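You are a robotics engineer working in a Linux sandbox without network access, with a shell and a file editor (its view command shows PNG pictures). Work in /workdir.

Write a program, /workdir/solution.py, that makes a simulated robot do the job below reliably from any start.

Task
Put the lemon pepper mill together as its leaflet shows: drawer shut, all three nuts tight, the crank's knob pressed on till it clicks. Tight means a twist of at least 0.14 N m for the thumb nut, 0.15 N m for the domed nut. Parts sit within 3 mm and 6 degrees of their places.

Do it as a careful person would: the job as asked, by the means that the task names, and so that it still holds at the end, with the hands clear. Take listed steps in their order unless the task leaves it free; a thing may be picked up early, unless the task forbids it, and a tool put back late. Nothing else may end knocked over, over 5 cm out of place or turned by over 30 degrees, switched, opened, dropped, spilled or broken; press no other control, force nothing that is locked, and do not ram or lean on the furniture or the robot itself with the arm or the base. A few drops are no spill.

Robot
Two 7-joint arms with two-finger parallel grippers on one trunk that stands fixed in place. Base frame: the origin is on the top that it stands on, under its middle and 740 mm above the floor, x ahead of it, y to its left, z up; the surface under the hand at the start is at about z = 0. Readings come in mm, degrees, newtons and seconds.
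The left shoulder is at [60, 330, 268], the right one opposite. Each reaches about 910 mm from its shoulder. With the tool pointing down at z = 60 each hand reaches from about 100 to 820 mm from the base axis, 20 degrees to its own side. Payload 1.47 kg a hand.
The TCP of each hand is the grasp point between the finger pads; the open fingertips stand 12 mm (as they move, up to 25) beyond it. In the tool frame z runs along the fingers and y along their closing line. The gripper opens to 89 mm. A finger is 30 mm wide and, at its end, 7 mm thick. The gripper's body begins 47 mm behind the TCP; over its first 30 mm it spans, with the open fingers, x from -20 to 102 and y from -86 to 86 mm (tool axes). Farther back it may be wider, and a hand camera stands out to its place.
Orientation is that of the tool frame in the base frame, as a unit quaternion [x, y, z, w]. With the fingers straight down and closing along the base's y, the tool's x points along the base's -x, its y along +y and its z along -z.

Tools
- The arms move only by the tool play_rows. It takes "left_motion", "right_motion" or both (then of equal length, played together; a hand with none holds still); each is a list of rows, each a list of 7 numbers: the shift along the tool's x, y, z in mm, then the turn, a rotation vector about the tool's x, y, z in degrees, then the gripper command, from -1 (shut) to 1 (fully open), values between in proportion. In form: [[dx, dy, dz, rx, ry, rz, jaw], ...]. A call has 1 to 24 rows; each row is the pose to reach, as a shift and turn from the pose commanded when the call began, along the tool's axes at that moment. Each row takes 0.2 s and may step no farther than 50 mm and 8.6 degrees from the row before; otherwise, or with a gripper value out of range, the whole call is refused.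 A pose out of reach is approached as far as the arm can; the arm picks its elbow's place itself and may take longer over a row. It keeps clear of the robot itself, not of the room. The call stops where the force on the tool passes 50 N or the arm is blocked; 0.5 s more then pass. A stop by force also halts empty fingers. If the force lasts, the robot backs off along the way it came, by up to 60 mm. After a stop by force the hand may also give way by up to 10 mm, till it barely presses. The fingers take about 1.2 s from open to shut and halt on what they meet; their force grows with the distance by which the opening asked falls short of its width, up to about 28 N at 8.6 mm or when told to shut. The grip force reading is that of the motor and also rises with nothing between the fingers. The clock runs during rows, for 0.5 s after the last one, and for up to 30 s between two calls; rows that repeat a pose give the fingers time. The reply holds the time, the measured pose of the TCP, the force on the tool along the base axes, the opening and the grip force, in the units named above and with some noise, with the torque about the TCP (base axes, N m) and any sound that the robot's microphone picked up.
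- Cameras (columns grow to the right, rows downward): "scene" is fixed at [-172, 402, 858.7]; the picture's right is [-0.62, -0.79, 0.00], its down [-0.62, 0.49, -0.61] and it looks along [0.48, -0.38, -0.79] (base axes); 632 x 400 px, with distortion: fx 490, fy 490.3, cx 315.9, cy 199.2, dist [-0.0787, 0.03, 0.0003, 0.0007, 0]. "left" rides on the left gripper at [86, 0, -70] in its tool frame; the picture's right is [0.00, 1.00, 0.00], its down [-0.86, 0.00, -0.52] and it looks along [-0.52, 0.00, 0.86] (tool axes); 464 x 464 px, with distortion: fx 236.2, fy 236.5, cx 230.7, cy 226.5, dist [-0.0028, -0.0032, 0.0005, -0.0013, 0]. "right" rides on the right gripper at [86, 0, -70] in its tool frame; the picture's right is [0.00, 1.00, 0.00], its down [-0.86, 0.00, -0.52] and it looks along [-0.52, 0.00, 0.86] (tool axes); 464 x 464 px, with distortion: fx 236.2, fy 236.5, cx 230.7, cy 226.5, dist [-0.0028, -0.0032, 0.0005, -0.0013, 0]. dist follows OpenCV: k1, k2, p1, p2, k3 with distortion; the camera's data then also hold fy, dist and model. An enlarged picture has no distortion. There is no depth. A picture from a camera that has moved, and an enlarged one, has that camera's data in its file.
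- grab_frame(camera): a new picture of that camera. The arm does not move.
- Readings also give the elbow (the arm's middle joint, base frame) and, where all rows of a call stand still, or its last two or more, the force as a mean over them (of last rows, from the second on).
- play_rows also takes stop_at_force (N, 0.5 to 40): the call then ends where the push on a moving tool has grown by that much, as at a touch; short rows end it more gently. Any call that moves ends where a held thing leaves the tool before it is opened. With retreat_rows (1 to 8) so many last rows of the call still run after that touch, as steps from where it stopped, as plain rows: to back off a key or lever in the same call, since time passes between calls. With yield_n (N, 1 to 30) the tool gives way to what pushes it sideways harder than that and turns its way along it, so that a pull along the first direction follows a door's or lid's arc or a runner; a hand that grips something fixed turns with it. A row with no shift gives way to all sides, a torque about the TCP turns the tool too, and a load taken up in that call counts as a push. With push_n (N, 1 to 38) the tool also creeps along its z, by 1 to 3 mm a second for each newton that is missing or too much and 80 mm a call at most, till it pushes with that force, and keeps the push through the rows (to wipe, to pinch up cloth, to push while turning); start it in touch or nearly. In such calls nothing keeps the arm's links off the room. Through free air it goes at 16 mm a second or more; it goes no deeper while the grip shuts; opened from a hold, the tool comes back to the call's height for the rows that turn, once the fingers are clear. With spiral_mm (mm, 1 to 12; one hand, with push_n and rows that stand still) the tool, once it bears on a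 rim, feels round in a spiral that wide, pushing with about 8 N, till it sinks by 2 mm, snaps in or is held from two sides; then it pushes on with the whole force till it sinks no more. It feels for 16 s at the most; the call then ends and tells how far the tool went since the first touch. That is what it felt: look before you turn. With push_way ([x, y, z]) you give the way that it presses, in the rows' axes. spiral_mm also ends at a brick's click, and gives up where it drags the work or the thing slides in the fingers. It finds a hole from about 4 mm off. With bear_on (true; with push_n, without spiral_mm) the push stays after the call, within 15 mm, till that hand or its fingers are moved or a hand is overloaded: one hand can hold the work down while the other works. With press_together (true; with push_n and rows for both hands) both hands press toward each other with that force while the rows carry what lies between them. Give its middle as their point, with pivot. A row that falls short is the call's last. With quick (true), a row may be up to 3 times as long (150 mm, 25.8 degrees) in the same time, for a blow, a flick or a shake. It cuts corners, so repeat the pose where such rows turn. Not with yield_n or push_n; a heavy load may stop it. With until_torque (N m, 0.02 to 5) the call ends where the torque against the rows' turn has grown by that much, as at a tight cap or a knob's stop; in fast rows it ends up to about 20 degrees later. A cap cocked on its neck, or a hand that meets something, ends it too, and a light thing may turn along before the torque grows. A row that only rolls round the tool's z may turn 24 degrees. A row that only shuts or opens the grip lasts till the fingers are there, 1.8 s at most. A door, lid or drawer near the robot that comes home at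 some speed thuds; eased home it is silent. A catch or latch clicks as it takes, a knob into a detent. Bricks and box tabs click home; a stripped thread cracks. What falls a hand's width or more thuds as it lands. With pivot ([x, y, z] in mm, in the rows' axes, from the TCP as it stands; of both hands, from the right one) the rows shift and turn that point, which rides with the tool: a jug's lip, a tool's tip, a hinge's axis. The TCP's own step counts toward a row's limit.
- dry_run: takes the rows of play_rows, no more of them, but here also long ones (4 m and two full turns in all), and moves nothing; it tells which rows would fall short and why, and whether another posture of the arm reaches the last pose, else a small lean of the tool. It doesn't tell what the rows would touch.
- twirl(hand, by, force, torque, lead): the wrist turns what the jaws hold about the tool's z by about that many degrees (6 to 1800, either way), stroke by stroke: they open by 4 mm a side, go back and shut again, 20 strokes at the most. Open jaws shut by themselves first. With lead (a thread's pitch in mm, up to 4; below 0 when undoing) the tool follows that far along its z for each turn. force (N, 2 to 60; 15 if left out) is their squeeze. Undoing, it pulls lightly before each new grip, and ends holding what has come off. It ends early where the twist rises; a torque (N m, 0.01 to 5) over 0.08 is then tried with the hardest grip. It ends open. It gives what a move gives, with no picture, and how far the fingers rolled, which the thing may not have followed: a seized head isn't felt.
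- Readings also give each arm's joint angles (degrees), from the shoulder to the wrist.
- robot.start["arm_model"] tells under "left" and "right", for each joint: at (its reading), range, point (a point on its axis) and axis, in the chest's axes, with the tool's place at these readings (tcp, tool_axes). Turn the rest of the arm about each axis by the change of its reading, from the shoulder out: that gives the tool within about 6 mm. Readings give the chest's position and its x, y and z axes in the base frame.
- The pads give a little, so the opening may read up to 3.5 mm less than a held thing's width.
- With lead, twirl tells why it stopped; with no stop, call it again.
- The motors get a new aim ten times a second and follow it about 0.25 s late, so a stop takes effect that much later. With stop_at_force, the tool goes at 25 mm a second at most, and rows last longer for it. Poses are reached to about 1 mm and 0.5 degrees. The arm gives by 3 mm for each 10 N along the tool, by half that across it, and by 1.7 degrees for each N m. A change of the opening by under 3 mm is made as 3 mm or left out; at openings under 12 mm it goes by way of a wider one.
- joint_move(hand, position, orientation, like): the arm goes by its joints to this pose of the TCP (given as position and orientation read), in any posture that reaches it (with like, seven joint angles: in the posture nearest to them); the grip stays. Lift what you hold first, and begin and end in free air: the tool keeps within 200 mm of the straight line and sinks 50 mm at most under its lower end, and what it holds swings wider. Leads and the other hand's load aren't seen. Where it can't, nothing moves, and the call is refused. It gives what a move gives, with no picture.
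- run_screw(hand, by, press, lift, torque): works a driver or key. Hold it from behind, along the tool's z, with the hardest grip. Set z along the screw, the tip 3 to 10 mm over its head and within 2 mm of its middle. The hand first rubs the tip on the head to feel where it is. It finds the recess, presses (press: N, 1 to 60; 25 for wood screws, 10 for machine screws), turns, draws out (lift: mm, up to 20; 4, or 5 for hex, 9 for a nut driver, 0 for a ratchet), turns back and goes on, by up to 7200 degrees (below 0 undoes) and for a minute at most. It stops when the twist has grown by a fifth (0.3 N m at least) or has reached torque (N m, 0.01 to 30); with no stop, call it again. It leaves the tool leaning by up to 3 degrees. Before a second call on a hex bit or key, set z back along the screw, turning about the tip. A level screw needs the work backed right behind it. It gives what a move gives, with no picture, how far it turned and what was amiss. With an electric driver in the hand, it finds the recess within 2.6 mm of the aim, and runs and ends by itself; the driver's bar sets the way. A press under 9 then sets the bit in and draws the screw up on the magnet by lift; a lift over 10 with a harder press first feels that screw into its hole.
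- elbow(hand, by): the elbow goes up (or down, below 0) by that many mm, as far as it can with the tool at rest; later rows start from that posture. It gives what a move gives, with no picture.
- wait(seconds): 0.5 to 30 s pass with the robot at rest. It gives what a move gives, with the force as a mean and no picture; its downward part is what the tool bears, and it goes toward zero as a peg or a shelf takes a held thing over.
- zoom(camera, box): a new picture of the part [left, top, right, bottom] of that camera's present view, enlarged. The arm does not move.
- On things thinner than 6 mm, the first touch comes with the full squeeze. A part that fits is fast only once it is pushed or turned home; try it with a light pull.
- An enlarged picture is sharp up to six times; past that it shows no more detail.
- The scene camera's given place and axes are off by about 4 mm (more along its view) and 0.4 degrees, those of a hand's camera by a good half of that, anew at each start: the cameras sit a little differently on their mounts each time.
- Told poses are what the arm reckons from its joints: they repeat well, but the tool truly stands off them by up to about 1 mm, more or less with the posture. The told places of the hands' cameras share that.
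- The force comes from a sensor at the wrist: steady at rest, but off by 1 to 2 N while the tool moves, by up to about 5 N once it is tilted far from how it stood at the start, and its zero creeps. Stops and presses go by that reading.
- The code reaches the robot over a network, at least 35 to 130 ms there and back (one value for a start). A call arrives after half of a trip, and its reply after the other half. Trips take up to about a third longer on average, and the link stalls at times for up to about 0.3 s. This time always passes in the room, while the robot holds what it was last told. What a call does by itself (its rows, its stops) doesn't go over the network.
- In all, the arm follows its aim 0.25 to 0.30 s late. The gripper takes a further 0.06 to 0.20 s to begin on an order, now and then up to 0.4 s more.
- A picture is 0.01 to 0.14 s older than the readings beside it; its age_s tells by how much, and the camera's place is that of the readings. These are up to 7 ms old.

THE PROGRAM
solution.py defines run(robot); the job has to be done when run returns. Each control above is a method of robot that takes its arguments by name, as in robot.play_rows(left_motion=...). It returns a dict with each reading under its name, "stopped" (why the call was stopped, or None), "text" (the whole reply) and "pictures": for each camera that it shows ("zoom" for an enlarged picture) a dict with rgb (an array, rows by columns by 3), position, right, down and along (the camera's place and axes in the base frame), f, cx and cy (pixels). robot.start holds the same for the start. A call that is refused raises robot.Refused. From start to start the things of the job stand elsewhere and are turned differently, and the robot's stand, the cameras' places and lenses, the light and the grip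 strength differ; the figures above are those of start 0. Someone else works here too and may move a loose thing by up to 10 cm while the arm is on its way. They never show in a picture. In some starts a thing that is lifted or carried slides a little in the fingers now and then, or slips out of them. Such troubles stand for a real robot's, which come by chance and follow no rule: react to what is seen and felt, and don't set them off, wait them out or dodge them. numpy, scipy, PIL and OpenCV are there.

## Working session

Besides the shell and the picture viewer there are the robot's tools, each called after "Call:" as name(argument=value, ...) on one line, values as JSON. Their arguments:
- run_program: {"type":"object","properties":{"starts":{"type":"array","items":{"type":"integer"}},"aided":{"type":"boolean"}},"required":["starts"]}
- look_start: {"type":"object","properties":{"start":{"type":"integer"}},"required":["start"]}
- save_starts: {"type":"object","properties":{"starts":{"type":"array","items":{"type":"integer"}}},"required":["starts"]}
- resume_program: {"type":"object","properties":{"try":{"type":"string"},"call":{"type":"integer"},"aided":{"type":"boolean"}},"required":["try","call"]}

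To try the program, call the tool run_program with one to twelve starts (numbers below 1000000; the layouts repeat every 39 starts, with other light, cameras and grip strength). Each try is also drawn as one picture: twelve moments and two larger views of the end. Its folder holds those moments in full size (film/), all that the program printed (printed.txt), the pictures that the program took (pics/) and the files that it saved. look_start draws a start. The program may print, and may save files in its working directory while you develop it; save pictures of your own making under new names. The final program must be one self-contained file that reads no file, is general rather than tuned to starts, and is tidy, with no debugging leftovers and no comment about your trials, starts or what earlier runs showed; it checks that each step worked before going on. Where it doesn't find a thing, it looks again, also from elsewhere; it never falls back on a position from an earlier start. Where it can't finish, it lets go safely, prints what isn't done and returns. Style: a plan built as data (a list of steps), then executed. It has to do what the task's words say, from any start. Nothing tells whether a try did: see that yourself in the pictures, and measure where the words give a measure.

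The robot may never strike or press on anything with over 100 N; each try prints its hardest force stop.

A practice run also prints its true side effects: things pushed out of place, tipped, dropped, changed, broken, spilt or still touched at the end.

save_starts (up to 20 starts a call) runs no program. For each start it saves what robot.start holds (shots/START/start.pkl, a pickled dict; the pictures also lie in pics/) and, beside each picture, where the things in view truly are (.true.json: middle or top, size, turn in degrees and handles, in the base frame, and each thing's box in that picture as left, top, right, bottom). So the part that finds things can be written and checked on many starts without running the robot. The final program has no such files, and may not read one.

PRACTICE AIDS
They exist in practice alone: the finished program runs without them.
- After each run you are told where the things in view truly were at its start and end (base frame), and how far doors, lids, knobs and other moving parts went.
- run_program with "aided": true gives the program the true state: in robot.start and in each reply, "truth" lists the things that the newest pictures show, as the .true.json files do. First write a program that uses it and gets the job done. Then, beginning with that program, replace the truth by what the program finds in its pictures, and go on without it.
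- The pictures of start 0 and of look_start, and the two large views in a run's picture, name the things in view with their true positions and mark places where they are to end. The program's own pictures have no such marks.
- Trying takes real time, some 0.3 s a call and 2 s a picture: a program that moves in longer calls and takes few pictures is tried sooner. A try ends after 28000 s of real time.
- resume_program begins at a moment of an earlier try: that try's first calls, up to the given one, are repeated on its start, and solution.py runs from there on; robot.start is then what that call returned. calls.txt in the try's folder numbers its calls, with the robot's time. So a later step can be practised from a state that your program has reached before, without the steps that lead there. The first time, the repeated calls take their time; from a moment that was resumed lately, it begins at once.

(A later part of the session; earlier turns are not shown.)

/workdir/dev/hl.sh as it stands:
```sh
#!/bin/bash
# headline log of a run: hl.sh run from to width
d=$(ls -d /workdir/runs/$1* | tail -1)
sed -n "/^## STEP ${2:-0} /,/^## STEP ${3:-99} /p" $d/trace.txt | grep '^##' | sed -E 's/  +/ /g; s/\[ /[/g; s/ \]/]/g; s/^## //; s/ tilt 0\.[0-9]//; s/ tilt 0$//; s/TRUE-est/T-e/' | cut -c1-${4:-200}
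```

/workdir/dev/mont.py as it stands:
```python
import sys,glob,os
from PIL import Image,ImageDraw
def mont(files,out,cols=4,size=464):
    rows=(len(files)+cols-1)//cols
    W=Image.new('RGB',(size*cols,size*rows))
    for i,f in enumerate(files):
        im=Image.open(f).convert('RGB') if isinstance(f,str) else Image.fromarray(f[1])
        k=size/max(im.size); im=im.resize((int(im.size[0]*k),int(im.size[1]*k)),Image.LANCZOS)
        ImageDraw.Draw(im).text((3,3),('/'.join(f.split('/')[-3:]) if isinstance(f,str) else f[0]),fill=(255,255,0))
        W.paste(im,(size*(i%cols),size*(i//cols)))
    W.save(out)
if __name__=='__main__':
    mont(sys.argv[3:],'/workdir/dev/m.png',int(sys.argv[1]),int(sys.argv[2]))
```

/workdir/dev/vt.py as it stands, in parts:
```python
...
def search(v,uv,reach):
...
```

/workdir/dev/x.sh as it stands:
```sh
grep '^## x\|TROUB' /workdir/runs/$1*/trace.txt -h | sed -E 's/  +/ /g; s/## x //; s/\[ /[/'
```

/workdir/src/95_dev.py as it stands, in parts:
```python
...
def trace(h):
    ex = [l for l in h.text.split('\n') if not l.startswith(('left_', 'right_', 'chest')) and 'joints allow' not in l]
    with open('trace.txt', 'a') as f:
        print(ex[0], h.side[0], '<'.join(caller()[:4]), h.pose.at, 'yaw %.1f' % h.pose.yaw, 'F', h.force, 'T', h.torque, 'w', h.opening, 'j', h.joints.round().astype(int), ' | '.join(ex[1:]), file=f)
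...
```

```bash
cd /workdir && python3 - <<'E'
import re
for r in ['039_start115','039_start37','040_start115','041_start115','038_start37','037_start37']:
    out=[]
    for l in open('runs/%s/trace.txt'%r):
        if not l.startswith('## x'): continue
        l=l[5:].strip()
        m=re.match(r'(\d+) (-?\d\.\d\d) (-?\d\.\d\d)',l)
        n=re.search(r'(?:n|yaw) (-?\d+)',l)
        if m and n: out.append('%s:%d/%d'%(n.group(1),round(float(m.group(2))*100),round(float(m.group(3))*100)))
        elif l.startswith(('total','start')): out.append('['+l[:46]+']')
        elif l.startswith('grip'): out.append('|')
    print(r,' '.join(out)); print()
E
dev/x.sh 041_start115 | cut -c1-75 | sed -n 3,45p | paste - -
```

```text
039_start115 | 75:18/19 74:17/16 74:13/10 74:7/5 74:12/9 74:17/13 74:14/10 74:12/9 74:9/7 74:11/12 74:16/17 74:17/12 74:12/6 74:7/6 | 73:11/10 73:19/16 71:16/15 72:8/7 72:1/1 71:-10/-9 71:18/14 71:15/11 71:10/12 71:6/4 71:12/14 71:18/19 71:15/13 71:12/9 | 71:-13/-10 72:-7/-6 72:-12/-11 71:-19/-15 71:-15/-13 71:-12/-10 71:-6/-6 71:-12/-10 71:-17/-14 71:-16/-9 71:-13/-8 71:-8/-9 71:-10/-7 71:-16/-16 71:-17/-10 71:-12/-6

039_start37 | 173:20/12 172:13/11 172:7/4 172:1/-1 172:-3/-5 172:31/20 167:29/24 163:25/22 160:27/23 160:21/16 160:18/14 160:11/9 160:6/5 160:0/-4 | 158:28/24 155:28/25 154:29/23 154:10/14 153:15/13 153:10/7 153:3/2 153:-5/-5 152:23/19 149:19/17 144:30/24 141:29/28 140:24/20 139:25/23 | 141:-8/-8 141:-5/-4 141:5/1 144:-23/-15 149:-22/-20 155:-17/-16 161:-10/-12 168:-7/-2 174:-4/-1 179:-3/-2 -175:-4/-4 -168:-3/-4 -162:-5/-5 -157:-2/-4 -151:-4/-3 -144:-4/-4

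040_start115 | 89:1/1 83:-2/3 77:-1/0 71:3/-2 65:2/-4 59:1/-1 53:-3/-3 46:2/-1 41:2/3 35:0/-2 29:3/-1 23:3/-1 17:2/-3 11:0/-2 5:2/-1 359:2/3 353:3/-2 347:-1/-3 | 341:0/1 335:4/0 329:1/-2 324:1/-1 318:3/-1 312:0/-1 306:3/-2 301:-1/3 295:1/1 289:4/-2 283:0/3 277:5/1 271:3/-1 265:3/0 260:5/0 254:5/4 248:3/0 242:5/-3 | 236:4/2 230:4/4 223:4/2 217:5/4 211:4/3 205:5/-1 199:4/3 193:6/1 187:4/3 181:4/5 176:9/7 171:6/5 165:4/-1 159:4/1 152:0/3 146:5/-1 140:3/-1 134:7/7 | 140:-5/3 146:-6/-1 152:-5/2 158:-3/1 165:-4/-2 171:-3/0 177:-4/1 183:-5/-4 189:-4/-1 195:-2/-2 201:-3/-1 207:-3/1 213:-1/-3 219:-3/1 226:-3/0 232:-2/-2

041_start115 

038_start37 

037_start37 

pic 46 start 0.0 [-0.4 -0.4 -0.9] 171.4 n 175 cs 0 c -87 t 0 0 6 z 143/153/	pic 47 grip 1505.0 [-2.1 0.8 -0.7] 171.4 n 110 cs 0 c -86 t 0 0 6 z 139/149
pic 48 pull 1 1505.0 [-1.9 0.6 -1. ] 171.5 n 110 cs 0 c -86 t 0 0 6 z 139/1	pic 49 pull 3 1505.0 [-0.7 0.5 -4. ] 172.2 n 110 cs 0 c -86 t 0 0 6 z 140/1
pic 50 pull 5 1505.0 [-0.5 -0.1 -9.6] 173.3 n 110 cs 0 c -86 t 0 0 6 z 141/	pic 51 pull -3 1505.0 [-2.6 -1.4 2.2] 171.3 n 110 cs 0 c -86 t 0 0 6 z 139/
pic 52 pull 0 1505.0 [-1.5 -0.2 -0.9] 171.3 n 110 cs 0 c -86 t 0 0 6 z 139/	pic 53 open 1505.0 [-0.6 -0.3 -0.6] 171.3 n 110 cs 0 c -86 t 0 0 6 z 139/14
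pic 54 0 -45 T 0.01 1916.0 [-0.5 -0.1 -0.7] 170.1 n 59 cs 0 c -86 t 0 0 3 z	pic 55 0 -23 T 0.00 1938.0 [-0.7 0.1 -1. ] 170.1 n 37 cs 0 c -86 t 0 0 3 z 
pic 56 0 -1 T -0.03 1960.0 [-0.9 0.3 -0.8] 170.0 n 15 cs 0 c -86 t 0 0 3 z 	pic 57 0 21 T 0.03 1982.0 [-2.2 1.1 -1. ] 170.0 n 353 cs 0 c -86 t 0 0 2 z 
pic 58 0 43 T 0.03 2004.0 [-2.4 1.5 -0.9] 169.9 n 331 cs 0 c -86 t 0 0 2 z 	pic 59 0 65 T 0.01 2026.0 [-2.6 1.7 -1. ] 169.9 n 309 cs 0 c -86 t 0 0 2 z 
pic 60 open 2026.0 [-0.9 -0.2 -1. ] 169.8 n 309 cs 0 c -86 t 0 0 2 z 138/14	pic 61 1 -45 T 0.01 2034.0 [0.6 1.6 -0.9] 169.7 n 301 cs 0 c -86 t 0 0 2 z 
pic 62 1 -23 T 0.03 2056.0 [-1. -0.1 -1.2] 169.7 n 279 cs 0 c -86 t 0 0 2 z	pic 63 1 -1 T 0.01 2078.0 [-1.2 1.4 -2.2] 169.8 n 257 cs -1 c -87 t 0 0 1 z
pic 64 1 21 T 0.01 2100.0 [-1.8 1.7 -3. ] 170.0 n 235 cs -2 c -88 t 0 0 1 z	pic 65 1 43 T 0.04 2122.0 [-2.9 1.4 -2.2] 169.5 n 213 cs -2 c -88 t 0 0 1 z
pic 66 1 65 T 0.04 2144.0 [-2.5 2.3 -2.4] 169.4 n 191 cs -3 c -89 t 0 0 1 z	pic 67 open 2144.0 [-1.1 -0.5 -0.9] 169.3 n 191 cs -3 c -89 t 0 0 0 z 138/1
pic 68 2 -45 T 0.01 2169.0 [0.1 0.7 -1.2] 169.5 n 166 cs -4 c -90 t 0 0 0 z	pic 69 2 -23 T 0.02 2191.0 [-1.6 -0.2 -1.4] 169.5 n 144 cs -4 c -90 t 0 0 0
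pic 70 2 -1 T 0.03 2213.0 [-1.4 1. -3. ] 169.7 n 122 cs -5 c -91 t 0 0 0 z 	pic 71 2 21 T 0.02 2235.0 [-1.7 1.4 -3. ] 169.4 n 100 cs -6 c -92 t 0 0 1 z
pic 72 2 43 T 0.07 2257.0 [-2.7 1.7 -2.9] 169.5 n 78 cs -6 c -92 t 0 0 1 z 	pic 73 2 65 T 0.07 2279.0 [-2.4 1.6 -3.8] 169.7 n 56 cs -6 c -92 t 1 1 1 z 
pic 74 open 2279.0 [-0.8 -0.4 -1. ] 169.4 n 56 cs -6 c -92 t 0 0 1 z 137/14	pic 75 3 -45 T 0.09 2303.0 [-4.7 -3.7 11.5] 168.6 n 32 cs -7 c -93 t 0 0 0 
pic 76 3 -23 T 0.11 2325.0 [-5.1 -3.8 11.3] 168.5 n 10 cs -7 c -93 t 0 0 0 	pic 77 3 -1 T 0.21 2344.0 [-3.6 -3.3 9.9] 168.3 n 351 cs -8 c -96 t 0 0 0 z
pic 78 3 21 T 0.13 2344.0 [-3.6 -2. 8.2] 168.2 n 351 cs -8 c -118 t 0 0 0 z	pic 79 3 43 T 0.13 2345.0 [-2.5 -1. 7.4] 168.2 n 350 cs -9 c -140 t 0 0 0 z
pic 80 3 65 T 0.18 2345.0 [-3. -1.6 8.5] 168.2 n 350 cs -8 c -161 t 0 0 0 z	pic 81 open 2343.0 [-0.8 -0.2 -1.2] 169.9 n 352 cs -7 c -160 t 0 0 0 z 137/
pic 82 4 -45 T 0.09 2345.0 [0.2 -0.4 -6.9] 171.2 n 350 cs -10 c 179 t 0 0 0	pic 83 4 -23 T 0.07 2346.0 [-0.9 0.1 -6.6] 171.1 n 349 cs -10 c 157 t 0 0 0
pic 84 4 -1 T 0.13 2359.0 [-2.5 0.7 -5.7] 170.9 n 336 cs -8 c 150 t 1 1 1 z	pic 85 4 21 T 0.12 2381.0 [-3.1 1.1 -5.5] 171.0 n 314 cs -8 c 150 t 1 1 1 z
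pic 86 4 43 T 0.22 2388.0 [-2.8 1.3 -6.5] 171.4 n 307 cs -8 c 144 t 1 1 1 z	pic 87 4 65 T -0.04 2386.0 [-0.7 1.5 -4. ] 171.9 n 309 cs -6 c 148 t 2 2 2 
pic 88 open 2386.0 [-0.7 -0.4 -1. ] 169.7 n 309 cs -6 c 148 t 2 2 1 z 137/1	
```

```bash
cd /workdir && for r in 041_start115 041_start154 041_start37; do dev/x.sh $r | grep "pull\|grip\|pic 7[4-7] " | cut -c1-140; echo; done; ls runs/041_start115/*.pkl | wc -l; sed -n '/^def xtighten/,/^def tr_thumb/p' dev/x_dome8.py
```

```text
pic 47 grip 1505.0 [-2.1 0.8 -0.7] 171.4 n 110 cs 0 c -86 t 0 0 6 z 139/149/159 sh 56/102/149 cr 118/134/151
pic 48 pull 1 1505.0 [-1.9 0.6 -1. ] 171.5 n 110 cs 0 c -86 t 0 0 6 z 139/149/159 sh 56/102/149 cr 118/134/151
pic 49 pull 3 1505.0 [-0.7 0.5 -4. ] 172.2 n 110 cs 0 c -86 t 0 0 6 z 140/150/160 sh 57/103/150 cr 119/135/152
pic 50 pull 5 1505.0 [-0.5 -0.1 -9.6] 173.3 n 110 cs 0 c -86 t 0 0 6 z 141/151/161 sh 58/104/151 cr 120/137/153
pic 51 pull -3 1505.0 [-2.6 -1.4 2.2] 171.3 n 110 cs 0 c -86 t 0 0 6 z 139/149/159 sh 56/102/149 cr 118/134/151
pic 52 pull 0 1505.0 [-1.5 -0.2 -0.9] 171.3 n 110 cs 0 c -86 t 0 0 6 z 139/149/159 sh 56/102/149 cr 118/134/151
pic 74 open 2279.0 [-0.8 -0.4 -1. ] 169.4 n 56 cs -6 c -92 t 0 0 1 z 137/147/157 sh 56/102/149 cr 125/137/148
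pic 75 3 -45 T 0.09 2303.0 [-4.7 -3.7 11.5] 168.6 n 32 cs -7 c -93 t 0 0 0 z 137/147/157 sh 56/102/149 cr 125/137/148
pic 76 3 -23 T 0.11 2325.0 [-5.1 -3.8 11.3] 168.5 n 10 cs -7 c -93 t 0 0 0 z 137/147/157 sh 56/102/149 cr 125/136/148
pic 77 3 -1 T 0.21 2344.0 [-3.6 -3.3 9.9] 168.3 n 351 cs -8 c -96 t 0 0 0 z 137/147/157 sh 56/102/149 cr 125/136/148

pic 47 grip 1506.0 [-0.6 -0.6 0.6] 171.4 n 109 cs 0 c -94 t 0 0 6 z 139/149/159 sh 56/102/149 cr 118/135/151
pic 48 pull 1 1506.0 [0.4 0.5 -2.3] 171.9 n 109 cs 0 c -94 t 0 0 6 z 140/150/160 sh 57/103/149 cr 119/135/151
pic 49 pull 3 1506.0 [0.7 0.8 -6. ] 172.9 n 109 cs 0 c -94 t 0 0 6 z 141/151/161 sh 58/104/151 cr 120/136/153
pic 50 pull 5 1506.0 [1. 1. -10.7] 174.1 n 109 cs 0 c -94 t 0 0 6 z 142/152/162 sh 59/105/151 cr 121/137/153
pic 51 pull -3 1506.0 [-1.2 0.6 2.8] 171.4 n 109 cs 0 c -94 t 0 0 6 z 139/149/159 sh 56/102/149 cr 118/134/151
pic 52 pull 0 1506.0 [-0.5 1.4 -2. ] 171.1 n 109 cs 0 c -94 t 0 0 6 z 139/149/159 sh 56/102/149 cr 118/134/151
pic 74 open 2288.0 [-0.7 -0.2 0.4] 169.6 n 47 cs -6 c -111 t 1 1 1 z 137/147/157 sh 56/103/149 cr 124/136/149
pic 75 3 -45 T -0.02 2292.0 [-1.7 -1.3 6.7] 166.9 n 43 cs -7 c -112 t 1 1 1 z 137/147/157 sh 56/103/149 cr 124/136/149
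pic 76 3 -23 T 0.17 2299.0 [-1.3 -2. 5.7] 166.2 n 36 cs -8 c -121 t 1 1 1 z 137/147/157 sh 56/103/149 cr 124/136/149
pic 77 3 -1 T 0.11 2320.0 [-1.6 -1.7 5.6] 166.2 n 15 cs -8 c -121 t 1 1 1 z 137/147/157 sh 56/103/149 cr 124/136/149

pic 46 grip 1500.0 [-0.5 -0.2 0.6] 171.6 n 109 cs 0 c -92 t 0 0 6 z 139/149/159 sh 56/102/149 cr 118/135/151
pic 47 pull 1 1500.0 [0.2 0.5 -2.1] 171.9 n 109 cs 0 c -92 t 0 0 6 z 140/150/159 sh 56/103/149 cr 119/135/151
pic 48 pull 3 1500.0 [0.7 0.8 -5.6] 172.9 n 109 cs 0 c -92 t 0 0 6 z 141/150/160 sh 57/104/150 cr 120/136/152
pic 49 pull 5 1500.0 [1.2 1.1 -10.6] 174.2 n 109 cs 0 c -92 t 0 0 6 z 142/152/161 sh 58/105/151 cr 121/137/153
pic 50 pull -3 1500.0 [-0.7 0.7 2.9] 171.6 n 109 cs 0 c -92 t 0 0 6 z 139/149/159 sh 56/102/149 cr 118/134/151
pic 51 pull 0 1500.0 [-0.3 1.1 -2.3] 171.7 n 109 cs 0 c -92 t 0 0 6 z 139/149/159 sh 56/102/149 cr 118/135/151
pic 74 3 -45 T 0.15 2291.0 [-1.6 -2. 7.1] 166.7 n 38 cs -7 c -100 t 0 0 0 z 137/147/157 sh 56/102/149 cr 125/136/148
pic 75 3 -23 T 0.12 2293.0 [-0.8 -1.3 7.4] 166.6 n 36 cs -7 c -119 t 1 1 1 z 137/147/157 sh 56/102/149 cr 125/136/148
pic 76 3 -1 T 0.13 2315.0 [-0.4 -0.8 6.9] 166.5 n 14 cs -7 c -119 t 0 0 1 z 137/147/157 sh 56/102/149 cr 124/136/148
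pic 77 3 21 T 0.15 2337.0 [-1.3 -2. 7.7] 166.4 n 352 cs -8 c -120 t 1 1 1 z 137/147/157 sh 56/102/149 cr 124/136/148

119
def xtighten(bench,step):
    nut, seat = bench.part(step.part), bench.part(step.base).pose @ step.seat
    middle = reach_round(bench, nut, [hand for hand in bench.hands if hand is not bench.helper])
    hand = bench.hand
    S=dict(total=0,last=nn())
    P=seat.carry([[0,0,-14],[0,0,14]])
    def pic(tag):
        bench.helper.look_at(P,6); log('x pic',COUNT[0],tag,total(),hand.force,hand.pose.at[2],tr())
    def total():
        S['total']+=wrap(S['last']-nn()); S['last']=nn(); return S['total']
    def mid(): return middle.raised(4-min(6,total()/360))
    def go(to):
        for _ in range(20):
            if total()>to-8: break
            by=min(130,to-total()); m=mid(); hand.move(m@flat(yaw=hand.aim.yaw*0+wrap(m.yaw-hand.aim.yaw)))
            stroke(hand,nut,m@flat(yaw=-65),m@flat(0,0,by/360,by-65)); total()
    pic('start'); go(1500)
    hand.move(mid()); grip(hand,nut); a=hand.aim; pic('grip')
    for dz in (1,3,5,-3,0):
        hand.play([a.raised(dz)]*3); pic('pull %d'%dz)
    hand.open_to(32); pic('open')
    go(1900)
    for k in range(5):
        m=mid(); hand.move(m@flat(yaw=-65)); idle=hand.twist(); grip(hand,nut)
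        if k==3: m=m.raised(-7); hand.play([m@flat(yaw=-65)]*3)
        if k==4: m=m.raised(3); hand.play([m@flat(yaw=-65)]*3)
        for turn in range(-45,66,22):
            hand.follow([m@flat(yaw=turn)],turn=4); t=hand.torque[2]-idle
            pic('%d %d T %.2f'%(k,turn,t))
        hand.play([mid()@flat(yaw=65)]*2); hand.open_to(32); pic('open')
def tr_thumb():
```

```bash
cd /workdir && for r in 041_start115 041_start154 041_start37; do dev/x.sh $r | grep "^pic" | sed -E 's/.* ([0-9]+)\.0 \[.* t (.*) z ([0-9\/]+) sh ([0-9\/]+) cr (.*)/\1 \3 \4 \5/' | awk '$1>2090' | sed 's/\/1/\//g' | paste - - - - ; echo; done; dev/x.sh 042_start154 | sed -n 6,26p | sed -E 's/.* n ([0-9]+) .* z ([0-9\/]+) sh ([0-9\/]+) cr (.*)/\1 \2 \3/' | sed 's/\/1/\//g' | paste - - - - -; cd runs/041_start115; python3 ../../dev/L.py 4 380 v060* v067* v074* v088* ; ls ../../dev/m.png
```

```text
2100 138/48/58 56/03/49 125/37/49	2122 138/48/58 56/03/49 125/37/49	2144 138/48/58 56/02/49 125/37/49	2144 138/47/57 56/02/49 125/37/49
2169 138/47/57 56/02/49 125/37/49	2191 137/47/57 56/02/49 125/37/49	2213 138/48/57 56/03/49 125/37/49	2235 137/47/57 56/02/49 125/37/49
2257 137/47/57 56/03/49 125/37/49	2279 138/48/58 56/03/49 125/37/49	2279 137/47/57 56/02/49 125/37/48	2303 137/47/57 56/02/49 125/37/48
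2325 137/47/57 56/02/49 125/36/48	2344 137/47/57 56/02/49 125/36/48	2344 137/47/57 56/02/49 125/37/48	2345 137/47/57 56/02/49 125/37/48
2345 137/47/57 56/02/49 125/37/48	2343 137/47/57 56/03/49 125/37/48	2345 139/49/59 58/04/51 127/38/50	2346 139/49/59 58/04/51 127/39/50
2359 139/49/59 58/04/51 127/38/50	2381 138/48/58 57/04/50 126/38/50	2388 138/48/58 57/04/51 126/38/51	2386 138/48/58 57/04/50 126/38/50
2386 137/48/58 56/03/50 125/38/50			

2102 138/48/57 56/02/49 124/36/49	2123 138/48/58 56/02/49 125/37/49	2146 138/48/57 56/03/49 125/37/49	2168 138/48/58 56/03/49 125/37/49
2168 137/47/57 56/02/49 124/37/49	2188 137/47/57 56/03/49 124/37/49	2210 137/47/57 56/02/49 124/36/49	2232 137/47/57 56/02/49 124/36/49
2252 137/47/57 56/03/49 124/36/49	2266 137/47/57 56/03/49 124/36/49	2288 137/47/57 56/03/49 124/36/49	2288 137/47/57 56/03/49 124/36/49
2292 137/47/57 56/03/49 124/36/49	2299 137/47/57 56/03/49 124/36/49	2320 137/47/57 56/03/49 124/36/49	2342 137/47/57 56/03/49 124/36/49
2343 137/47/57 56/03/49 124/36/49	2344 137/47/57 56/02/49 124/36/48	2342 137/47/57 56/03/49 125/37/48	2345 139/49/59 57/04/51 127/39/51
2346 138/49/59 57/04/51 127/39/51	2345 138/49/59 57/04/51 126/39/52	2342 137/48/59 56/04/51 125/39/52	2343 137/48/58 56/03/51 125/38/51
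2342 137/48/58 56/03/50 125/38/51	2343 137/47/58 56/03/50 125/38/52		

2097 138/48/57 56/02/49 125/37/49	2118 138/48/57 56/02/49 125/37/49	2141 138/48/58 56/03/49 126/37/49	2163 138/48/57 56/03/49 125/37/49
2162 137/47/57 56/02/49 125/37/49	2182 137/47/57 56/02/49 125/37/49	2204 137/47/57 56/02/49 125/37/49	2226 137/47/57 56/02/49 125/37/48
2248 137/47/57 56/02/49 125/37/48	2270 137/47/57 56/02/49 125/37/48	2292 137/47/57 56/02/49 125/37/48	2291 137/47/57 56/02/49 125/36/48
2291 137/47/57 56/02/49 125/36/48	2293 137/47/57 56/02/49 125/36/48	2315 137/47/57 56/02/49 124/36/48	2337 137/47/57 56/02/49 124/36/48
2338 137/47/57 56/02/49 124/36/48	2339 137/47/57 56/02/49 125/36/48	2336 137/47/57 56/02/49 125/37/48	2339 138/49/59 57/04/50 126/38/50
2340 138/48/58 57/04/50 126/38/50	2339 138/48/59 57/04/51 126/39/52	2336 137/48/58 56/03/50 125/38/51	2337 138/48/58 56/03/50 126/38/51
2336 137/48/58 56/03/50 125/38/51	2337 137/47/58 56/03/50 125/38/51		

253 138/47/57 56/02/49	247 138/47/57 56/02/49	241 138/47/57 56/02/49	235 138/47/57 56/02/49	229 138/48/57 56/02/49
223 138/48/57 56/03/49	217 138/48/57 56/03/49	211 138/48/57 56/03/49	210 138/48/57 56/03/49	211 138/48/58 56/03/49
210 138/48/57 56/03/49	207 138/48/58 56/03/49	204 138/48/58 56/03/49	204 138/48/58 56/03/49	205 138/48/58 56/03/49
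205 138/48/58 56/03/49	205 138/48/58 56/03/49	205 138/48/58 57/03/49	204 138/48/58 56/03/49	204 138/48/58 56/03/49
205 138/48/58 57/03/49				
../../dev/m.png
```

View /workdir/dev/m.png

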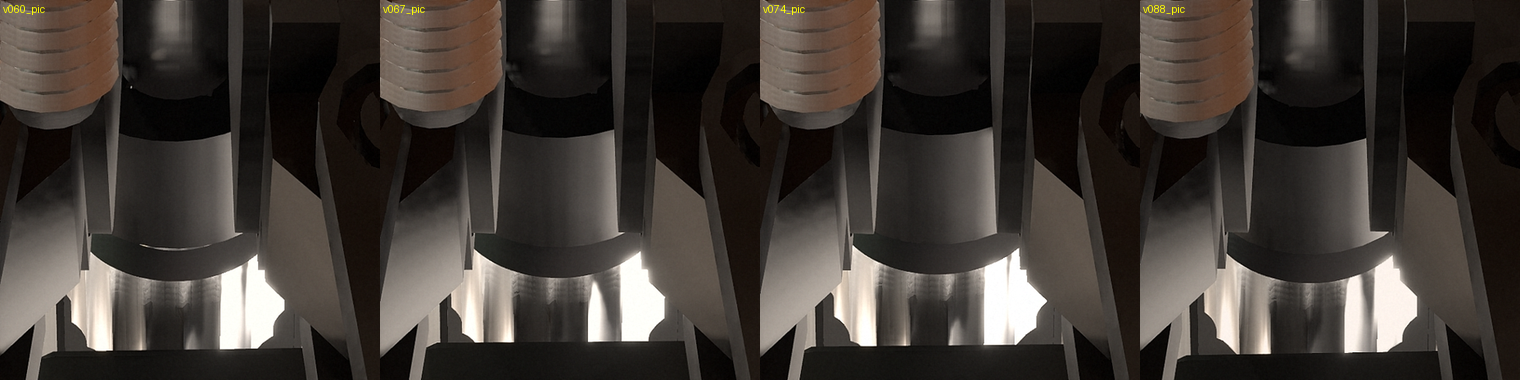

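```bash
cd /workdir && for r in runs/*; do [ -f $r/trace.txt ] || continue; n=$(grep -c "^## take" $r/trace.txt); echo "$r takes=$n $(grep -h "TROUBLE\|SLID" $r/trace.txt | cut -c4-70 | head -3 | tr '\n' ';')"; done | cut -c6-230; grep -h -i "thud\|left the\|leaves" runs/*/trace.txt | sed -E 's/ F \[.* j \[[^]]*\]//' | cut -c1-250 | head -20
```

```text
010_start0 takes=0 
010_start7 takes=0 
012_start37 takes=0 
013_start37 takes=0 
014_start37 takes=0 
015_start37 takes=0 
016_start37 takes=0 
017_start37 takes=0 
018_start37 takes=0 
019_start37 takes=0 
020_start37 takes=0 
021_start37 takes=0 
022_start37 takes=0 
023_start37 takes=0 
024_start37 takes=0 
025_start37 takes=0 
026_start37 takes=0 
027_start37 takes=0 
028_start37 takes=0 
029_start37 takes=0 
030_start42 takes=0 
030_start45 takes=0 
030_start46 takes=0 
030_start47 takes=0 
030_start48 takes=0 
030_start51 takes=0 
030_start58 takes=0 
030_start62 takes=0 
030_start63 takes=0 
030_start66 takes=0 
030_start75 takes=0 
030_start77 takes=0 
031_start37 takes=15 TROUBLE slide the drawer in the arm cannot bring the drawer to its ;TROUBLE slide the drawer in the mill box is not where it was;TROUBLE set the crank on the burr shaft is not where it was;
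032_start37 takes=13 TROUBLE slide the drawer in the arm cannot bring the drawer to its ;TROUBLE slide the drawer in the drawer has slipped in the fingers;TROUBLE tighten the domed nut the domed nut is not down on its seat;
032_start45 takes=7 TROUBLE slide the drawer in there is no free place for the drawer;TROUBLE slide the drawer in the drawer is not where it was;TROUBLE slide the drawer in the drawer is not where it was;
032_start47 takes=15 TROUBLE set the crank on the arm cannot bring the crank to its plac;TROUBLE set the crank on the arm cannot bring the crank to its plac;TROUBLE set the crank on the arm cannot bring the crank to its plac;
032_start62 takes=11 TROUBLE slide the drawer in the drawer has slipped in the fingers;TROUBLE slide the drawer in the drawer has slipped in the fingers;TROUBLE slide the drawer in the drawer has slipped in the fingers;
033_start37 takes=0 
034_start37 takes=0 
035_start37 takes=4 
036_start37 takes=0 
037_start37 takes=0 TROUBLE tighten the domed nut row 1 steps farther than a row can; n;
038_start37 takes=0 TROUBLE tighten the domed nut the right arm fell short of its pose;
039_start115 takes=4 SLID [-0.92 -0.03  0.62] [0.   1.36 0.  ];
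039_start37 takes=2 TROUBLE set the first thumb nut on the first thumb nut is not where;
039_start76 takes=5 TROUBLE set the crank on the crank is not seen on the shaft;TROUBLE set the crank on the crank is not where it was;
040_start115 takes=5 SLID [0.09 0.05 4.32] [-0.   -0.18  0.  ];SLID [-0.62  0.03  2.52] [0.   0.99 0.  ];
040_start37 takes=5 
040_start76 takes=5 TROUBLE set the crank on the crank is not where it was;TROUBLE set the crank on the crank is not where it was;
041_start115 takes=5 
041_start154 takes=5 
041_start193 takes=2 TROUBLE set the ring burr in the left hand was stopped: stopped in ;TROUBLE set the ring burr in the ring burr is not where it was;
041_start37 takes=5 
042_start115 takes=5 SLID [-0.36  0.08  5.36] [-0.   -0.83  0.  ];TROUBLE set the shaft in the left hand was stopped: stopped in row ;SLID [1.4  0.11 2.52] [-0.   -1.16  2.08];
042_start154 takes=5 TROUBLE set the domed nut on the domed nut is not where it was;
042_start232 takes=5 SLID [-0.5  -0.03  4.08] [ 0.    0.2  -1.04];
042_start37 takes=4 
043_start115 takes=9 SLID [-0.34  0.07  0.84] [-0.   -1.07  0.  ];TROUBLE set the domed nut on the domed nut is not where it was;TROUBLE set the domed nut on the domed nut is not where it was;
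043_start154 takes=5 
043_start232 takes=4 TROUBLE set the ring burr in the left hand was stopped: stopped in ;TROUBLE set the ring burr in the ring burr is not where it was;TROUBLE set the ring burr in the ring burr is not where it was;
043_start37 takes=6 
044_start115 takes=6 SLID [ 0.24  0.01 -0.07] [-0.   -0.13 -0.02];SLID [-0.43  0.07  0.88] [ 0.   -0.67  0.  ];
044_start154 takes=6 
044_start232 takes=7 
044_start37 takes=8 SLID [-0.59  0.02  0.92] [-0.   -0.49  0.06];SLID [ 0.2  -0.01 -0.29] [-0.    0.3  -0.08];TROUBLE set the crank on the crank does not go onto its seat;
045_start115 takes=2 TROUBLE tighten the first thumb nut the right arm fell short of its;TROUBLE tighten the first thumb nut the right arm fell short of its;TROUBLE tighten the first thumb nut the right arm fell short of its;
045_start154 takes=2 
045_start232 takes=3 TROUBLE set the hopper on the hopper is not where it was;SLID [-2.31  0.02  0.2 ] [0.   5.07 2.08];TROUBLE set the hopper on the hopper does not go onto its seat;
045_start37 takes=2 
046_start115 takes=0 
t: 455.4 l follow<move [286.  -21.8 165.9] yaw 124.1 stopped in row 2 (left hand): the held thing left the tool; the commanded pose is now the measured one
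t: 858.8 l open_to [318.9 -35.2 155.9] yaw 104.8 heard: thud
t: 422.6 l follow<move<travel<go_to_best [377.6 246.8 152.9] yaw 172.0 stopped in row 5 (left hand): the held thing left the tool; the commanded pose is now the measured one
## TROUBLE set the shaft in the left hand was stopped: stopped in row 5 (left hand): the held thing left the tool; the commanded pose is now the measured one
t: 208.0 l follow<move<travel<go_to_best [337.8 215.6 136.7] yaw 118.2 heard: thud | stopped in row 7 (left hand): the held thing left the tool; the commanded pose is now the measured one
## TROUBLE set the ring burr in the left hand was stopped: stopped in row 7 (left hand): the held thing left the tool; the commanded pose is now the measured one
t: 239.2 l follow<move<travel<go_to_best [301.7 172.9 199.3] yaw 107.7 stopped in row 7 (left hand): the held thing left the tool; the commanded pose is now the measured one
## TROUBLE set the shaft in the left hand was stopped: stopped in row 7 (left hand): the held thing left the tool; the commanded pose is now the measured one
t: 201.8 l follow<move<travel<go_to_best [362.3 315.9 156.5] yaw 94.6 stopped in row 5 (left hand): the held thing left the tool; the commanded pose is now the measured one
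## TROUBLE set the ring burr in the left hand was stopped: stopped in row 5 (left hand): the held thing left the tool; the commanded pose is now the measured one
```

```bash
cd /workdir && dev/hl.sh 044_start37 4 7 170 | head -24
```

```text
STEP 4 o t: 325.4 cpu 15
STEP 5 set the crank on t: 326.4 cpu 15
take crank left (30, 0) lean 0 cost 1.5
fit crank [111.52 -92.83 0.] yaw -15.5 q 0.92 n 110 moved [-0.5 -0.16 0.] -0.5 T-e [-0.33 -0.12 0.] dyaw 0.5
fit crank [111.45 -92.63 0.] yaw -16.2 q 0.82 n 94 moved [-0.07 0.2 0.] -0.8 T-e [-0.1 0.28 0.] dyaw 0.2
fit shaft [289.74 45.89 56.] yaw 119.8 q 0.65 n 94 moved [1.16 2.45 0.] 35.6 T-e [-0.74 -2.89 0.] dyaw -33.8
fit crank [288.19 43.74 193.92] yaw 84.2 q 0.81 n 94 moved [0.13 -0.1 0.] 0.1 T-e [-0.24 0.39 -0.92] dyaw 0.8
height 11.954750545497774 True
SLID [-0.59 0.02 0.92] [-0. -0.49 0.06]
fit crank [289.75 45.37 137.09] yaw 119.8 q 0.90 n 94 moved [-0. 0.19 -0.87] -0.1 T-e [-0.25 0.32 0.91] dyaw 0.2
height 10.230988549508766 True
SLID [0.2 -0.01 -0.29] [-0. 0.3 -0.08]
fit crank [289.38 42.58 136.17] yaw 119.7 q 0.86 n 94 moved [-0.45 1.31 -0.06] 0.1 T-e [-0.88 0.11 -0.17] dyaw 0.3
height 9.93066509003512 True
fit crank [287.69 41.21 135.93] yaw 119.8 q 0.83 n 94 moved [-0.1 0.04 -0.] -0.1 T-e [-0.19 0.48 0.07] dyaw 0.2 tilt 1
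TROUBLE set the crank on the crank does not go onto its seat
fit crank [315.31 210.14 0.] yaw 121.1 q 0.98 n 110 moved [0.31 0.14 0.] -0.1 T-e [0.24 0.17 0.] dyaw 0.9
take crank left (30, 0) lean 0 cost 2.4
fit crank [314.91 210.28 0.] yaw 121.1 q 0.95 n 110 moved [-0.4 0.14 0.] -0.1 T-e [0.64 0.04 0.] dyaw 0.9
fit crank [314.35 210.04 0.] yaw 120.7 q 0.81 n 110 moved [-0.55 -0.24 0.] -0.4 T-e [0.68 -0.04 0.] dyaw 0.3
fit shaft [290.31 42.77 56.] yaw 123.9 q 0.55 n 96 moved [0.57 -3.12 0.] 4.1 T-e [-1.31 0.23 0.] dyaw -27.9
fit crank [290.43 45.37 193.83] yaw 119.5 q 0.69 n 110 moved [-0.17 -0.08 0.] -0.3 T-e [0.07 0.32 -0.83] dyaw 0.5
height 11.841954486190446 True
SLID [-0.48 0.07 0.69] [0. -0.14 -0.16]
```

```bash
cd /workdir && grep -l "left the tool" runs/*/trace.txt; for r in 042_start115; do grep -B3 -A12 "left the tool" runs/$r/trace.txt | sed -E 's/ T \[[^]]*\]//; s/ j \[[^]]*\]//; s/follow<//; s/  +/ /g' | grep -v "rest<\|^PIC" | cut -c1-170 | head -16; done; echo; dev/hl.sh 042_start115 2 3 150; echo; dev/hl.sh 040_start76 4 5 150 | grep -v "^find"; echo; dev/hl.sh 043_start115 7 8 150 | grep -v "^find" | head -20
```

```text
runs/019_start37/trace.txt
runs/032_start62/trace.txt
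runs/041_start193/trace.txt
runs/042_start115/trace.txt
runs/043_start232/trace.txt
## fit shaft [288.24 277.35 0. ] yaw 35.3 tilt 0.0 q 0.98 n 89 moved [ 0.02 -0.02 0. ] -2.3 TRUE-est [ 0.76 -0.35 0. ] dyaw 1.7 tilt 0
t: 237.1 l move<take<bring [288.3 276.9 111.8] yaw 127.5 F [-0.6 0.1 -1.2] w 8.3 
t: 239.2 l move<travel<go_to_best [301.7 172.9 199.3] yaw 107.7 F [-0.1 0.2 -0.2] w 0.0 stopped in row 7 (left hand): the held thing left the tool; the commanded pose is 
## TROUBLE set the shaft in the left hand was stopped: stopped in row 7 (left hand): the held thing left the tool; the commanded pose is now the measured one
t: 241.2 l open_to<recover<carry_out [301.6 172.9 199.2] yaw 107.8 F [-0.3 0.2 -0.3] w 9.9 
t: 242.4 l move<recover<carry_out [301.5 173.1 229.5] yaw 107.8 F [-0.1 0. -0.2] w 9.9 
t: 246.0 l move<travel<go_to_best [244.2 42.3 132.8] yaw -180.0 F [-0.1 -0.2 -0.6] w 9.9 
## fit box [289.12 42.57 0. ] yaw -92.6 tilt 0.0 q 1.00 n 96 moved [-0.02 -0.29 0. ] 0.0 TRUE-est [-0.12 0.43 0. ] dyaw 0.6 tilt 0
t: 252.9 l move<park<use [366.4 423.1 389. ] yaw -160.9 F [-0.3 0.3 -0.3] w 9.9 
t: 253.8 l move<park<use [371. 443.4 399.6] yaw -160.1 F [-0.3 -0.3 -0.2] w 9.9 
t: 256.2 l swing<park<use<survey [125.5 704.7 400.5] yaw -100.0 F [-0.2 0.1 -0.2] w 9.9 
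t: 258.1 l swing<park<use<survey [-285.1 618.9 400.6] yaw -40.0 F [-0.6 0. -0.1] w 9.9 
t: 260.7 r swing<use<survey<take_stock [ 124.9 -704.7 400.1] yaw 100.0 F [ 0. 0.5 -0.6] w 89.0 

STEP 2 set the shaft in t: 218.6 cpu 13
take shaft left (0, 0) lean 0 cost 1.9
fit shaft [288.2 277.19 0.] yaw 37.0 q 0.93 n 94 moved [1.01 -0.79 0.] 28.1 T-e [0.8 -0.19 0.] dyaw -0.0
take shaft left (0, 0) lean 0 cost 1.8
fit shaft [288.22 277.37 0.] yaw 37.6 q 0.96 n 94 moved [0.02 0.18 0.] 0.5 T-e [0.78 -0.37 0.] dyaw -0.6
fit shaft [288.24 277.35 0.] yaw 35.3 q 0.98 n 89 moved [0.02 -0.02 0.] -2.3 T-e [0.76 -0.35 0.] dyaw 1.7
TROUBLE set the shaft in the left hand was stopped: stopped in row 7 (left hand): the held thing left the tool; the commanded pose is now the measured
fit box [289.12 42.57 0.] yaw -92.6 q 1.00 n 96 moved [-0.02 -0.29 0.] 0.0 T-e [-0.12 0.43 0.] dyaw 0.6
find hopper [(0.8, [376.0, 225.0], 82)]
find drawer [(0.44, [110.0, 164.0], 52), (0.39, [51.0, 211.0], -127)]
find crank [(0.74, [178.0, -110.0], 167), (0.95, [111.0, -92.0], -16)]
find thumb nut [(0.7, [244.0, -76.0], 0), (0.68, [252.0, -142.0], 0)]
find thumb nut [(0.68, [252.0, -142.0], 0)]
find crank knob [(1.02, [420.0, -78.0], 0)]
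find domed nut [(0.92, [375.0, -28.0], 0)]
find setting collar [(0.98, [151.0, -15.0], 0)]
find burr shaft [(0.75, [299.0, 206.0], 24)]
take shaft left (0, 0) lean 0 cost 1.4
fit shaft [298.82 205.51 0.] yaw 23.5 q 0.98 n 94 moved [-0.53 -0.59 0.] -0.1 T-e [0.18 0.49 0.] dyaw -0.5
fit shaft [298.82 205.82 0.] yaw 23.6 q 1.00 n 88 moved [0. 0.3 0.] 0.0 T-e [0.18 0.18 0.] dyaw -0.6
fit box [289.03 42.67 0.] yaw -92.6 q 1.00 n 97 moved [-0.09 0.1 0.] -0.0 T-e [-0.03 0.33 0.] dyaw 0.6
SLID [1.4 0.11 2.52] [-0. -1.16 2.08]
fit shaft [289.2 43.45 127.] yaw -4.9 q 0.93 n 107 moved [-0.12 0.66 -2.9] -2.1 T-e [-0.2 -0.45 -1.] dyaw 1.9
height 1.1087553783440711 True
fit shaft [288.41 42.58 56.] yaw -0.3 q 0.94 n 95 moved [-0.35 0.2 0.] 2.3 T-e [0.59 -0.58 0.] dyaw -0.7
STEP 3 set the domed nut on t: 387.3 cpu 23

STEP 4 set the crank on t: 296.6 cpu 19
take crank right (30, 0) lean 0 cost 3.0
fit crank [112.62 -85.23 0.] yaw -15.3 q 0.03 n 110 moved [1.41 6.97 0.] 0.0 T-e [-71.81 -49.88 0.] dyaw -11.7
TROUBLE set the crank on the crank is not where it was
take crank right (30, 0) lean 0 cost 3.0
fit crank [114.3 -85.9 0.] yaw -15.3 q 0.04 n 110 moved [3.09 6.29 0.] 0.0 T-e [-73.49 -49.21 0.] dyaw -11.7
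TROUBLE set the crank on the crank is not where it was

STEP 7 set the domed nut on t: 369.2 cpu 16
take domed nut right (0, 0) lean 0 cost 7.7
fit domed nut [374.36 -27.42 0.] yaw 0.0 q 0.86 n 94 moved [-0.59 -0.29 0.] 0.0 T-e [0.64 0.42 0.] dyaw 0.0
fit domed nut [374.09 -27.58 0.] yaw 0.0 q 0.84 n 98 moved [-0.27 -0.16 0.] 0.0 T-e [0.91 0.58 0.] dyaw 0.0 tilt 1
fit shaft [291.54 46.57 56.] yaw 9.8 q 0.75 n 28 moved [2.19 5.13 0.] -80.7 T-e [-3.54 -3.57 0.] dyaw -12.8 tilt 3
SLID [-0.34 0.07 0.84] [-0. -1.07 0.]
fit domed nut [288.82 40.53 192.57] yaw 75.7 tilt 1.0 q 0.84 n 98 moved [-0.46 -1.08 -1.13] -0.0 T-e [1.18 1.47 0.43] dyaw 0.0 tilt 1
height 5.054306307557312 True
fit domed nut [291.92 46.83 148.55] yaw -5.4 q 0.81 n 96 moved [0.1 -0.03 0.] 0.0 T-e [2.08 0.17 0.45] dyaw 0.0 tilt 1
height 4.752200335339751 True
fit domed nut [292.07 44.3 148.25] yaw -5.3 q 0.81 n 96 moved [-0.08 -0.1 -0.] 0.0 T-e [1.93 -0.3 0.75] dyaw 0.0 tilt 1
height -2.4509444928594064 True
fit domed nut [296.92 41.63 143.5] yaw -5.2 q 0.33 n 94 moved [-1.89 -0.27 0.] 0.0 T-e [11.08 -2.63 -41.5] dyaw 0.0 tilt 73
TROUBLE set the domed nut on the domed nut is not where it was
take domed nut right (0, 0) lean 0 cost 5.4
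fit domed nut [297.46 41.23 143.5] yaw -5.2 q 0.39 n 94 moved [-1.34 -0.67 0.] 0.0 T-e [7.54 -1.23 -44.5] dyaw 0.0 tilt 57
TROUBLE set the domed nut on the domed nut is not where it was
take domed nut right (0, 0) lean 0 cost 5.4
fit domed nut [297.25 41.39 143.5] yaw -5.2 q 0.39 n 94 moved [-1.55 -0.51 0.] 0.0 T-e [7.75 -1.39 -44.5] dyaw 0.0 tilt 57
TROUBLE set the domed nut on the domed nut is not where it was
```

```bash
cd /workdir && cat dev/L.py dev/B.py; grep -B1 "fit shaft" runs/044_start37/trace.txt | grep PIC; grep -B1 "fit shaft" runs/032_start37/trace.txt | cut -c1-190|sed -E 's/  +/ /g'; grep -B1 "fit hopper" runs/045_start232/trace.txt | cut -c1-190|sed -E 's/  +/ /g'
```

```text
import glob,sys,pickle,re,os
sys.path.insert(0,'/workdir/dev')
from mont import mont
exec(''.join(open(f).read() for f in sorted(glob.glob('/workdir/src/[0-9]*.py'))))
def log(*a):
    if VERBOSE: print('##',*a)
VERBOSE=False
def trace(h): pass
def loadv(f,err=None):
    d=pickle.load(open(f,'rb')); v=View(d['shot'],Pose(*d['told']),d['err'] if err is None else err); v.d=d; v.name='/'.join(f.split('/')[-2:])[:-4]; v.tool=Pose(*d['tool']); return v
def rundir(n): return sorted(glob.glob('/workdir/runs/%03d_*'%int(n)))[0]
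def over(v,edges,col=(255,0,0)):
    im=cv2.resize(v.rgb,None,fx=2,fy=2,interpolation=cv2.INTER_CUBIC)
    for p in v.project(edges[:,0]):
        if abs(p).max()<1e4: cv2.circle(im,tuple(int(a) for a in np.round((p*2+.5)*16)),28,col,-1,cv2.LINE_AA,4)
    return (v.name,im)
import json
def layout(s):
    T={}
    for f in glob.glob(f'/workdir/shots/{s%39}/pics/*.true.json'):
        for t in json.load(open(f))['things']: T[(t['name'],tuple(t['centre']))]=t
    return list(T.values())
def truths(views):
    T={}
    for v in views:
        for t in v.d['truth'] or []: T[(t['name'],tuple(np.round(np.array(t['centre'][:2])/1000+0.0003,1)) if t['name'] in('thumb nut','leaflet') else 0)]=t
    return list(T.values())
if __name__=='__main__':
    cols,size=int(sys.argv[1]),int(sys.argv[2])
    ims=[]
    for f in sys.argv[3:]:
        v=loadv(f); e=re.sub(r'v(\d+)_\w+.pkl',r'e\1.pkl',f)
        ims.append(over(v,pickle.load(open(e,'rb'))) if os.path.exists(e) else (v.name,v.rgb))
    mont(ims,'/workdir/dev/m.png',cols,size)
exec(open('/workdir/dev/L.py').read().split("if __name__")[0])
class R:
    class Refused(Exception): pass
def load_bench(run,step):
    d=sorted(glob.glob('/workdir/runs/%s*'%run))[-1]; s=int(d.split('start')[-1])
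    r=R(); r.start=pickle.load(open('/workdir/shots/%d/start.pkl'%(s%39),'rb')); r.start.setdefault('stopped',None); r.start.setdefault('text','')
    st=pickle.load(open(d+'/state%02d.pkl'%step,'rb'))
    r.start['arm_model']={s:h[3] for s,h in zip(SURVEY,st['hands'])}
    bench=Bench(r,[Part(n,k) for n,k in PARTS.items()])
    for part,(p,f) in zip(bench.parts,st['parts']): part.pose,part.fitted=up(p),f
    for h,v in zip(bench.hands,st['hands']): h.mount_error,h.table_tone,h.jaw=v[:3]
    bench.hand=bench.hands[st['hand']]
    for k,v in st['rest'].items(): setattr(bench,k,v)
    return bench
def draw(bench,extra=None,name=''):
    im=np.full((840,1600,3),60,np.uint8); im[cv2.resize(bench.on_table.astype(np.uint8),(1600,840))>0]=(60,110,90)
    P=lambda x,y:(int(y+600),int(x+60))
    for x,y,r,t in bench.clutter: cv2.circle(im,P(x,y),int(r),(200,120,40) if t==95 else (int(t*.9),)*3,-1)
    for x,y,r,t in bench.robot_discs: cv2.circle(im,P(x,y),int(r),(255,255,255),2)
    for p in bench.parts:
        for x,y,r,t in p.discs: cv2.circle(im,P(x,y),int(r),(255,255,0),2)
    if extra is not None:
        for x,y,z in extra: cv2.circle(im,P(x,y),2,(255,0,255),-1)
    return (name,im[::-1,::-1][:,250:].copy())
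PIC v029_measure
PIC v030_measure
PIC v031_measure
PIC v033_measure_load
PIC v034_measure
PIC v042_measure
PIC v050_measure
PIC v040_sight
## fit shaft [288.46 277.19 0. ] yaw -52.0 tilt 0.0 q 0.96 n 92 moved [-2.96 1.57 0. ] -48.7 TRUE-est [ 0.54 -0.19 0. ] dyaw -1.0 tilt 0
--
PIC v041_sight
## fit shaft [288.49 277.36 0. ] yaw -53.7 tilt 0.0 q 1.00 n 94 moved [0.03 0.18 0. ] -1.7 TRUE-est [ 0.51 -0.36 0. ] dyaw 0.7 tilt 0
--
PIC v042_sight
## fit shaft [288.23 277.31 0. ] yaw -53.5 tilt 0.0 q 0.99 n 106 moved [-0.25 -0.05 0. ] 0.2 TRUE-est [ 0.77 -0.31 0. ] dyaw 0.5 tilt 0
--
PIC v044_sight
## fit shaft [289.75 43.07 128.8 ] yaw -90.5 tilt 0.2 q 1.00 n 107 moved [0.08 0.23 0. ] 1.6 TRUE-est [ 0.25 -0.07 0.2 ] dyaw -1.5 tilt 0
--
PIC v045_sight
## fit shaft [289.33 42.42 56. ] yaw -95.7 tilt 0.0 q 0.96 n 96 moved [0.04 0.27 0. ] -3.5 TRUE-est [-0.33 -0.42 0. ] dyaw 1.7 tilt 0
--
PIC v067_sight
## fit shaft [288.28 42.6 56. ] yaw -93.3 tilt 0.0 q 0.94 n 94 moved [-0.5 0.55 0. ] 2.8 TRUE-est [ 0.72 -0.6 0. ] dyaw -0.7 tilt 0
--
PIC v072_sight
## fit shaft [288.51 42.56 56. ] yaw -95.2 tilt 0.0 q 0.97 n 96 moved [ 0.23 -0.03 0. ] -1.9 TRUE-est [ 0.49 -0.56 0. ] dyaw 1.2 tilt 0
--
PIC v078_sight
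## fit shaft [288.57 41.77 56. ] yaw -97.9 tilt 0.0 q 0.80 n 46 moved [ 0.06 -0.79 0. ] -2.7 TRUE-est [0.43 0.23 0. ] dyaw 3.9 tilt 0
PIC v023_measure
## fit hopper [383.71 213.57 0. ] yaw 85.9 tilt 0.0 q 0.14 n 176 moved [ 5.87 -11.63 0. ] 2.8 TRUE-est [ 32.29 -32.57 0. ] dyaw 0.1 tilt 0
--
PIC v039_measure
## fit hopper [416.15 180.89 0. ] yaw 85.8 tilt 0.0 q 0.89 n 176 moved [1.67 1.77 0. ] 0.3 TRUE-est [-0.15 0.11 0. ] dyaw 0.2 tilt 0
--
PIC v040_measure
## fit hopper [416.37 180.73 0. ] yaw 85.8 tilt 0.0 q 0.84 n 173 moved [ 0.22 -0.16 0. ] 0.0 TRUE-est [-0.37 0.27 0. ] dyaw 0.2 tilt 0
--
PIC v042_measure_load
## fit hopper [288.39 41.83 134.3 ] yaw -92.9 tilt 0.2 q 0.69 n 173 moved [0.33 0.32 0. ] -0.5 TRUE-est [-0.39 0.17 0.7 ] dyaw 3.9 tilt 0
--
PIC v043_measure_load
## fit hopper [289.7 42.37 87.7 ] yaw -91.9 tilt 0.0 q 0.66 n 174 moved [ 0.02 -0.01 0. ] 0.1 TRUE-est [ 0.3 -0.37 0.3 ] dyaw 3.9 tilt 0
--
## SLID [-2.31 0.02 0.2 ] [0. 5.07 2.08]
## fit hopper [290.62 44.57 80.91] yaw -96.1 tilt 5.7 q 0.63 n 161 moved [-0.9 -1.19 0.01] -2.2 TRUE-est [ 0.38 1.43 -7.91] dyaw 6.1 tilt 6
--
PIC v045_measure_load
## fit hopper [291.49 46.27 81.03] yaw -96.0 tilt 5.8 q 0.61 n 169 moved [-0.06 -0.07 0.01] -0.3 TRUE-est [ 0.51 1.73 -8.03] dyaw 7.0 tilt 6
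--
PIC v046_measure
## fit hopper [ 374.83 -209.65 0. ] yaw -64.6 tilt 0.0 q 0.67 n 176 moved [-0.17 0.35 0. ] 0.2 TRUE-est [ 0.17 -0.35 0. ] dyaw 6.6 tilt 0
--
PIC v047_measure
## fit hopper [ 375.02 -209.83 0. ] yaw -65.8 tilt 0.0 q 0.72 n 176 moved [ 0.19 -0.18 0. ] -1.2 TRUE-est [-0.02 -0.17 0. ] dyaw 7.8 tilt 0
--
PIC v048_measure
## fit hopper [ 374.84 -209.86 0. ] yaw -64.7 tilt 0.0 q 0.64 n 176 moved [-0.18 -0.03 0. ] 1.2 TRUE-est [ 0.16 -0.14 0. ] dyaw 6.7 tilt 0
--
PIC v050_measure_load
## fit hopper [289.41 42.28 134.8 ] yaw -91.6 tilt 0.2 q 0.67 n 176 moved [ 0.19 0.13 -0. ] 0.4 TRUE-est [-0.41 0.72 0.2 ] dyaw 6.6 tilt 0
--
PIC v051_measure_load
## fit hopper [286.11 48.55 88. ] yaw -92.0 tilt 0.1 q 0.66 n 176 moved [ 0.04 0.04 -0. ] -1.2 TRUE-est [-0.11 0.45 0. ] dyaw 7.0 tilt 0
--
## SLID [ 1.72 -0.09 0.1 ] [ 0. -6.09 -1.22]
## fit hopper [288.95 51.02 81.36] yaw -89.4 tilt 6.0 q 0.66 n 166 moved [0.09 2.63 0.16] 1.2 TRUE-est [ 0.05 -2.02 -7.36] dyaw 9.4 tilt 6
--
PIC v053_measure_load
## fit hopper [291.97 49.22 81.27] yaw -88.7 tilt 6.0 q 0.68 n 170 moved [-0.04 0.1 0.01] 1.1 TRUE-est [ 0.03 -2.22 -7.27] dyaw 8.7 tilt 6
--
PIC v054_measure
## fit hopper [ 374.71 -226.14 0. ] yaw -86.6 tilt 0.0 q 0.68 n 176 moved [-0.29 -1.14 0. ] 2.0 TRUE-est [0.29 0.14 0. ] dyaw 6.6 tilt 0
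```

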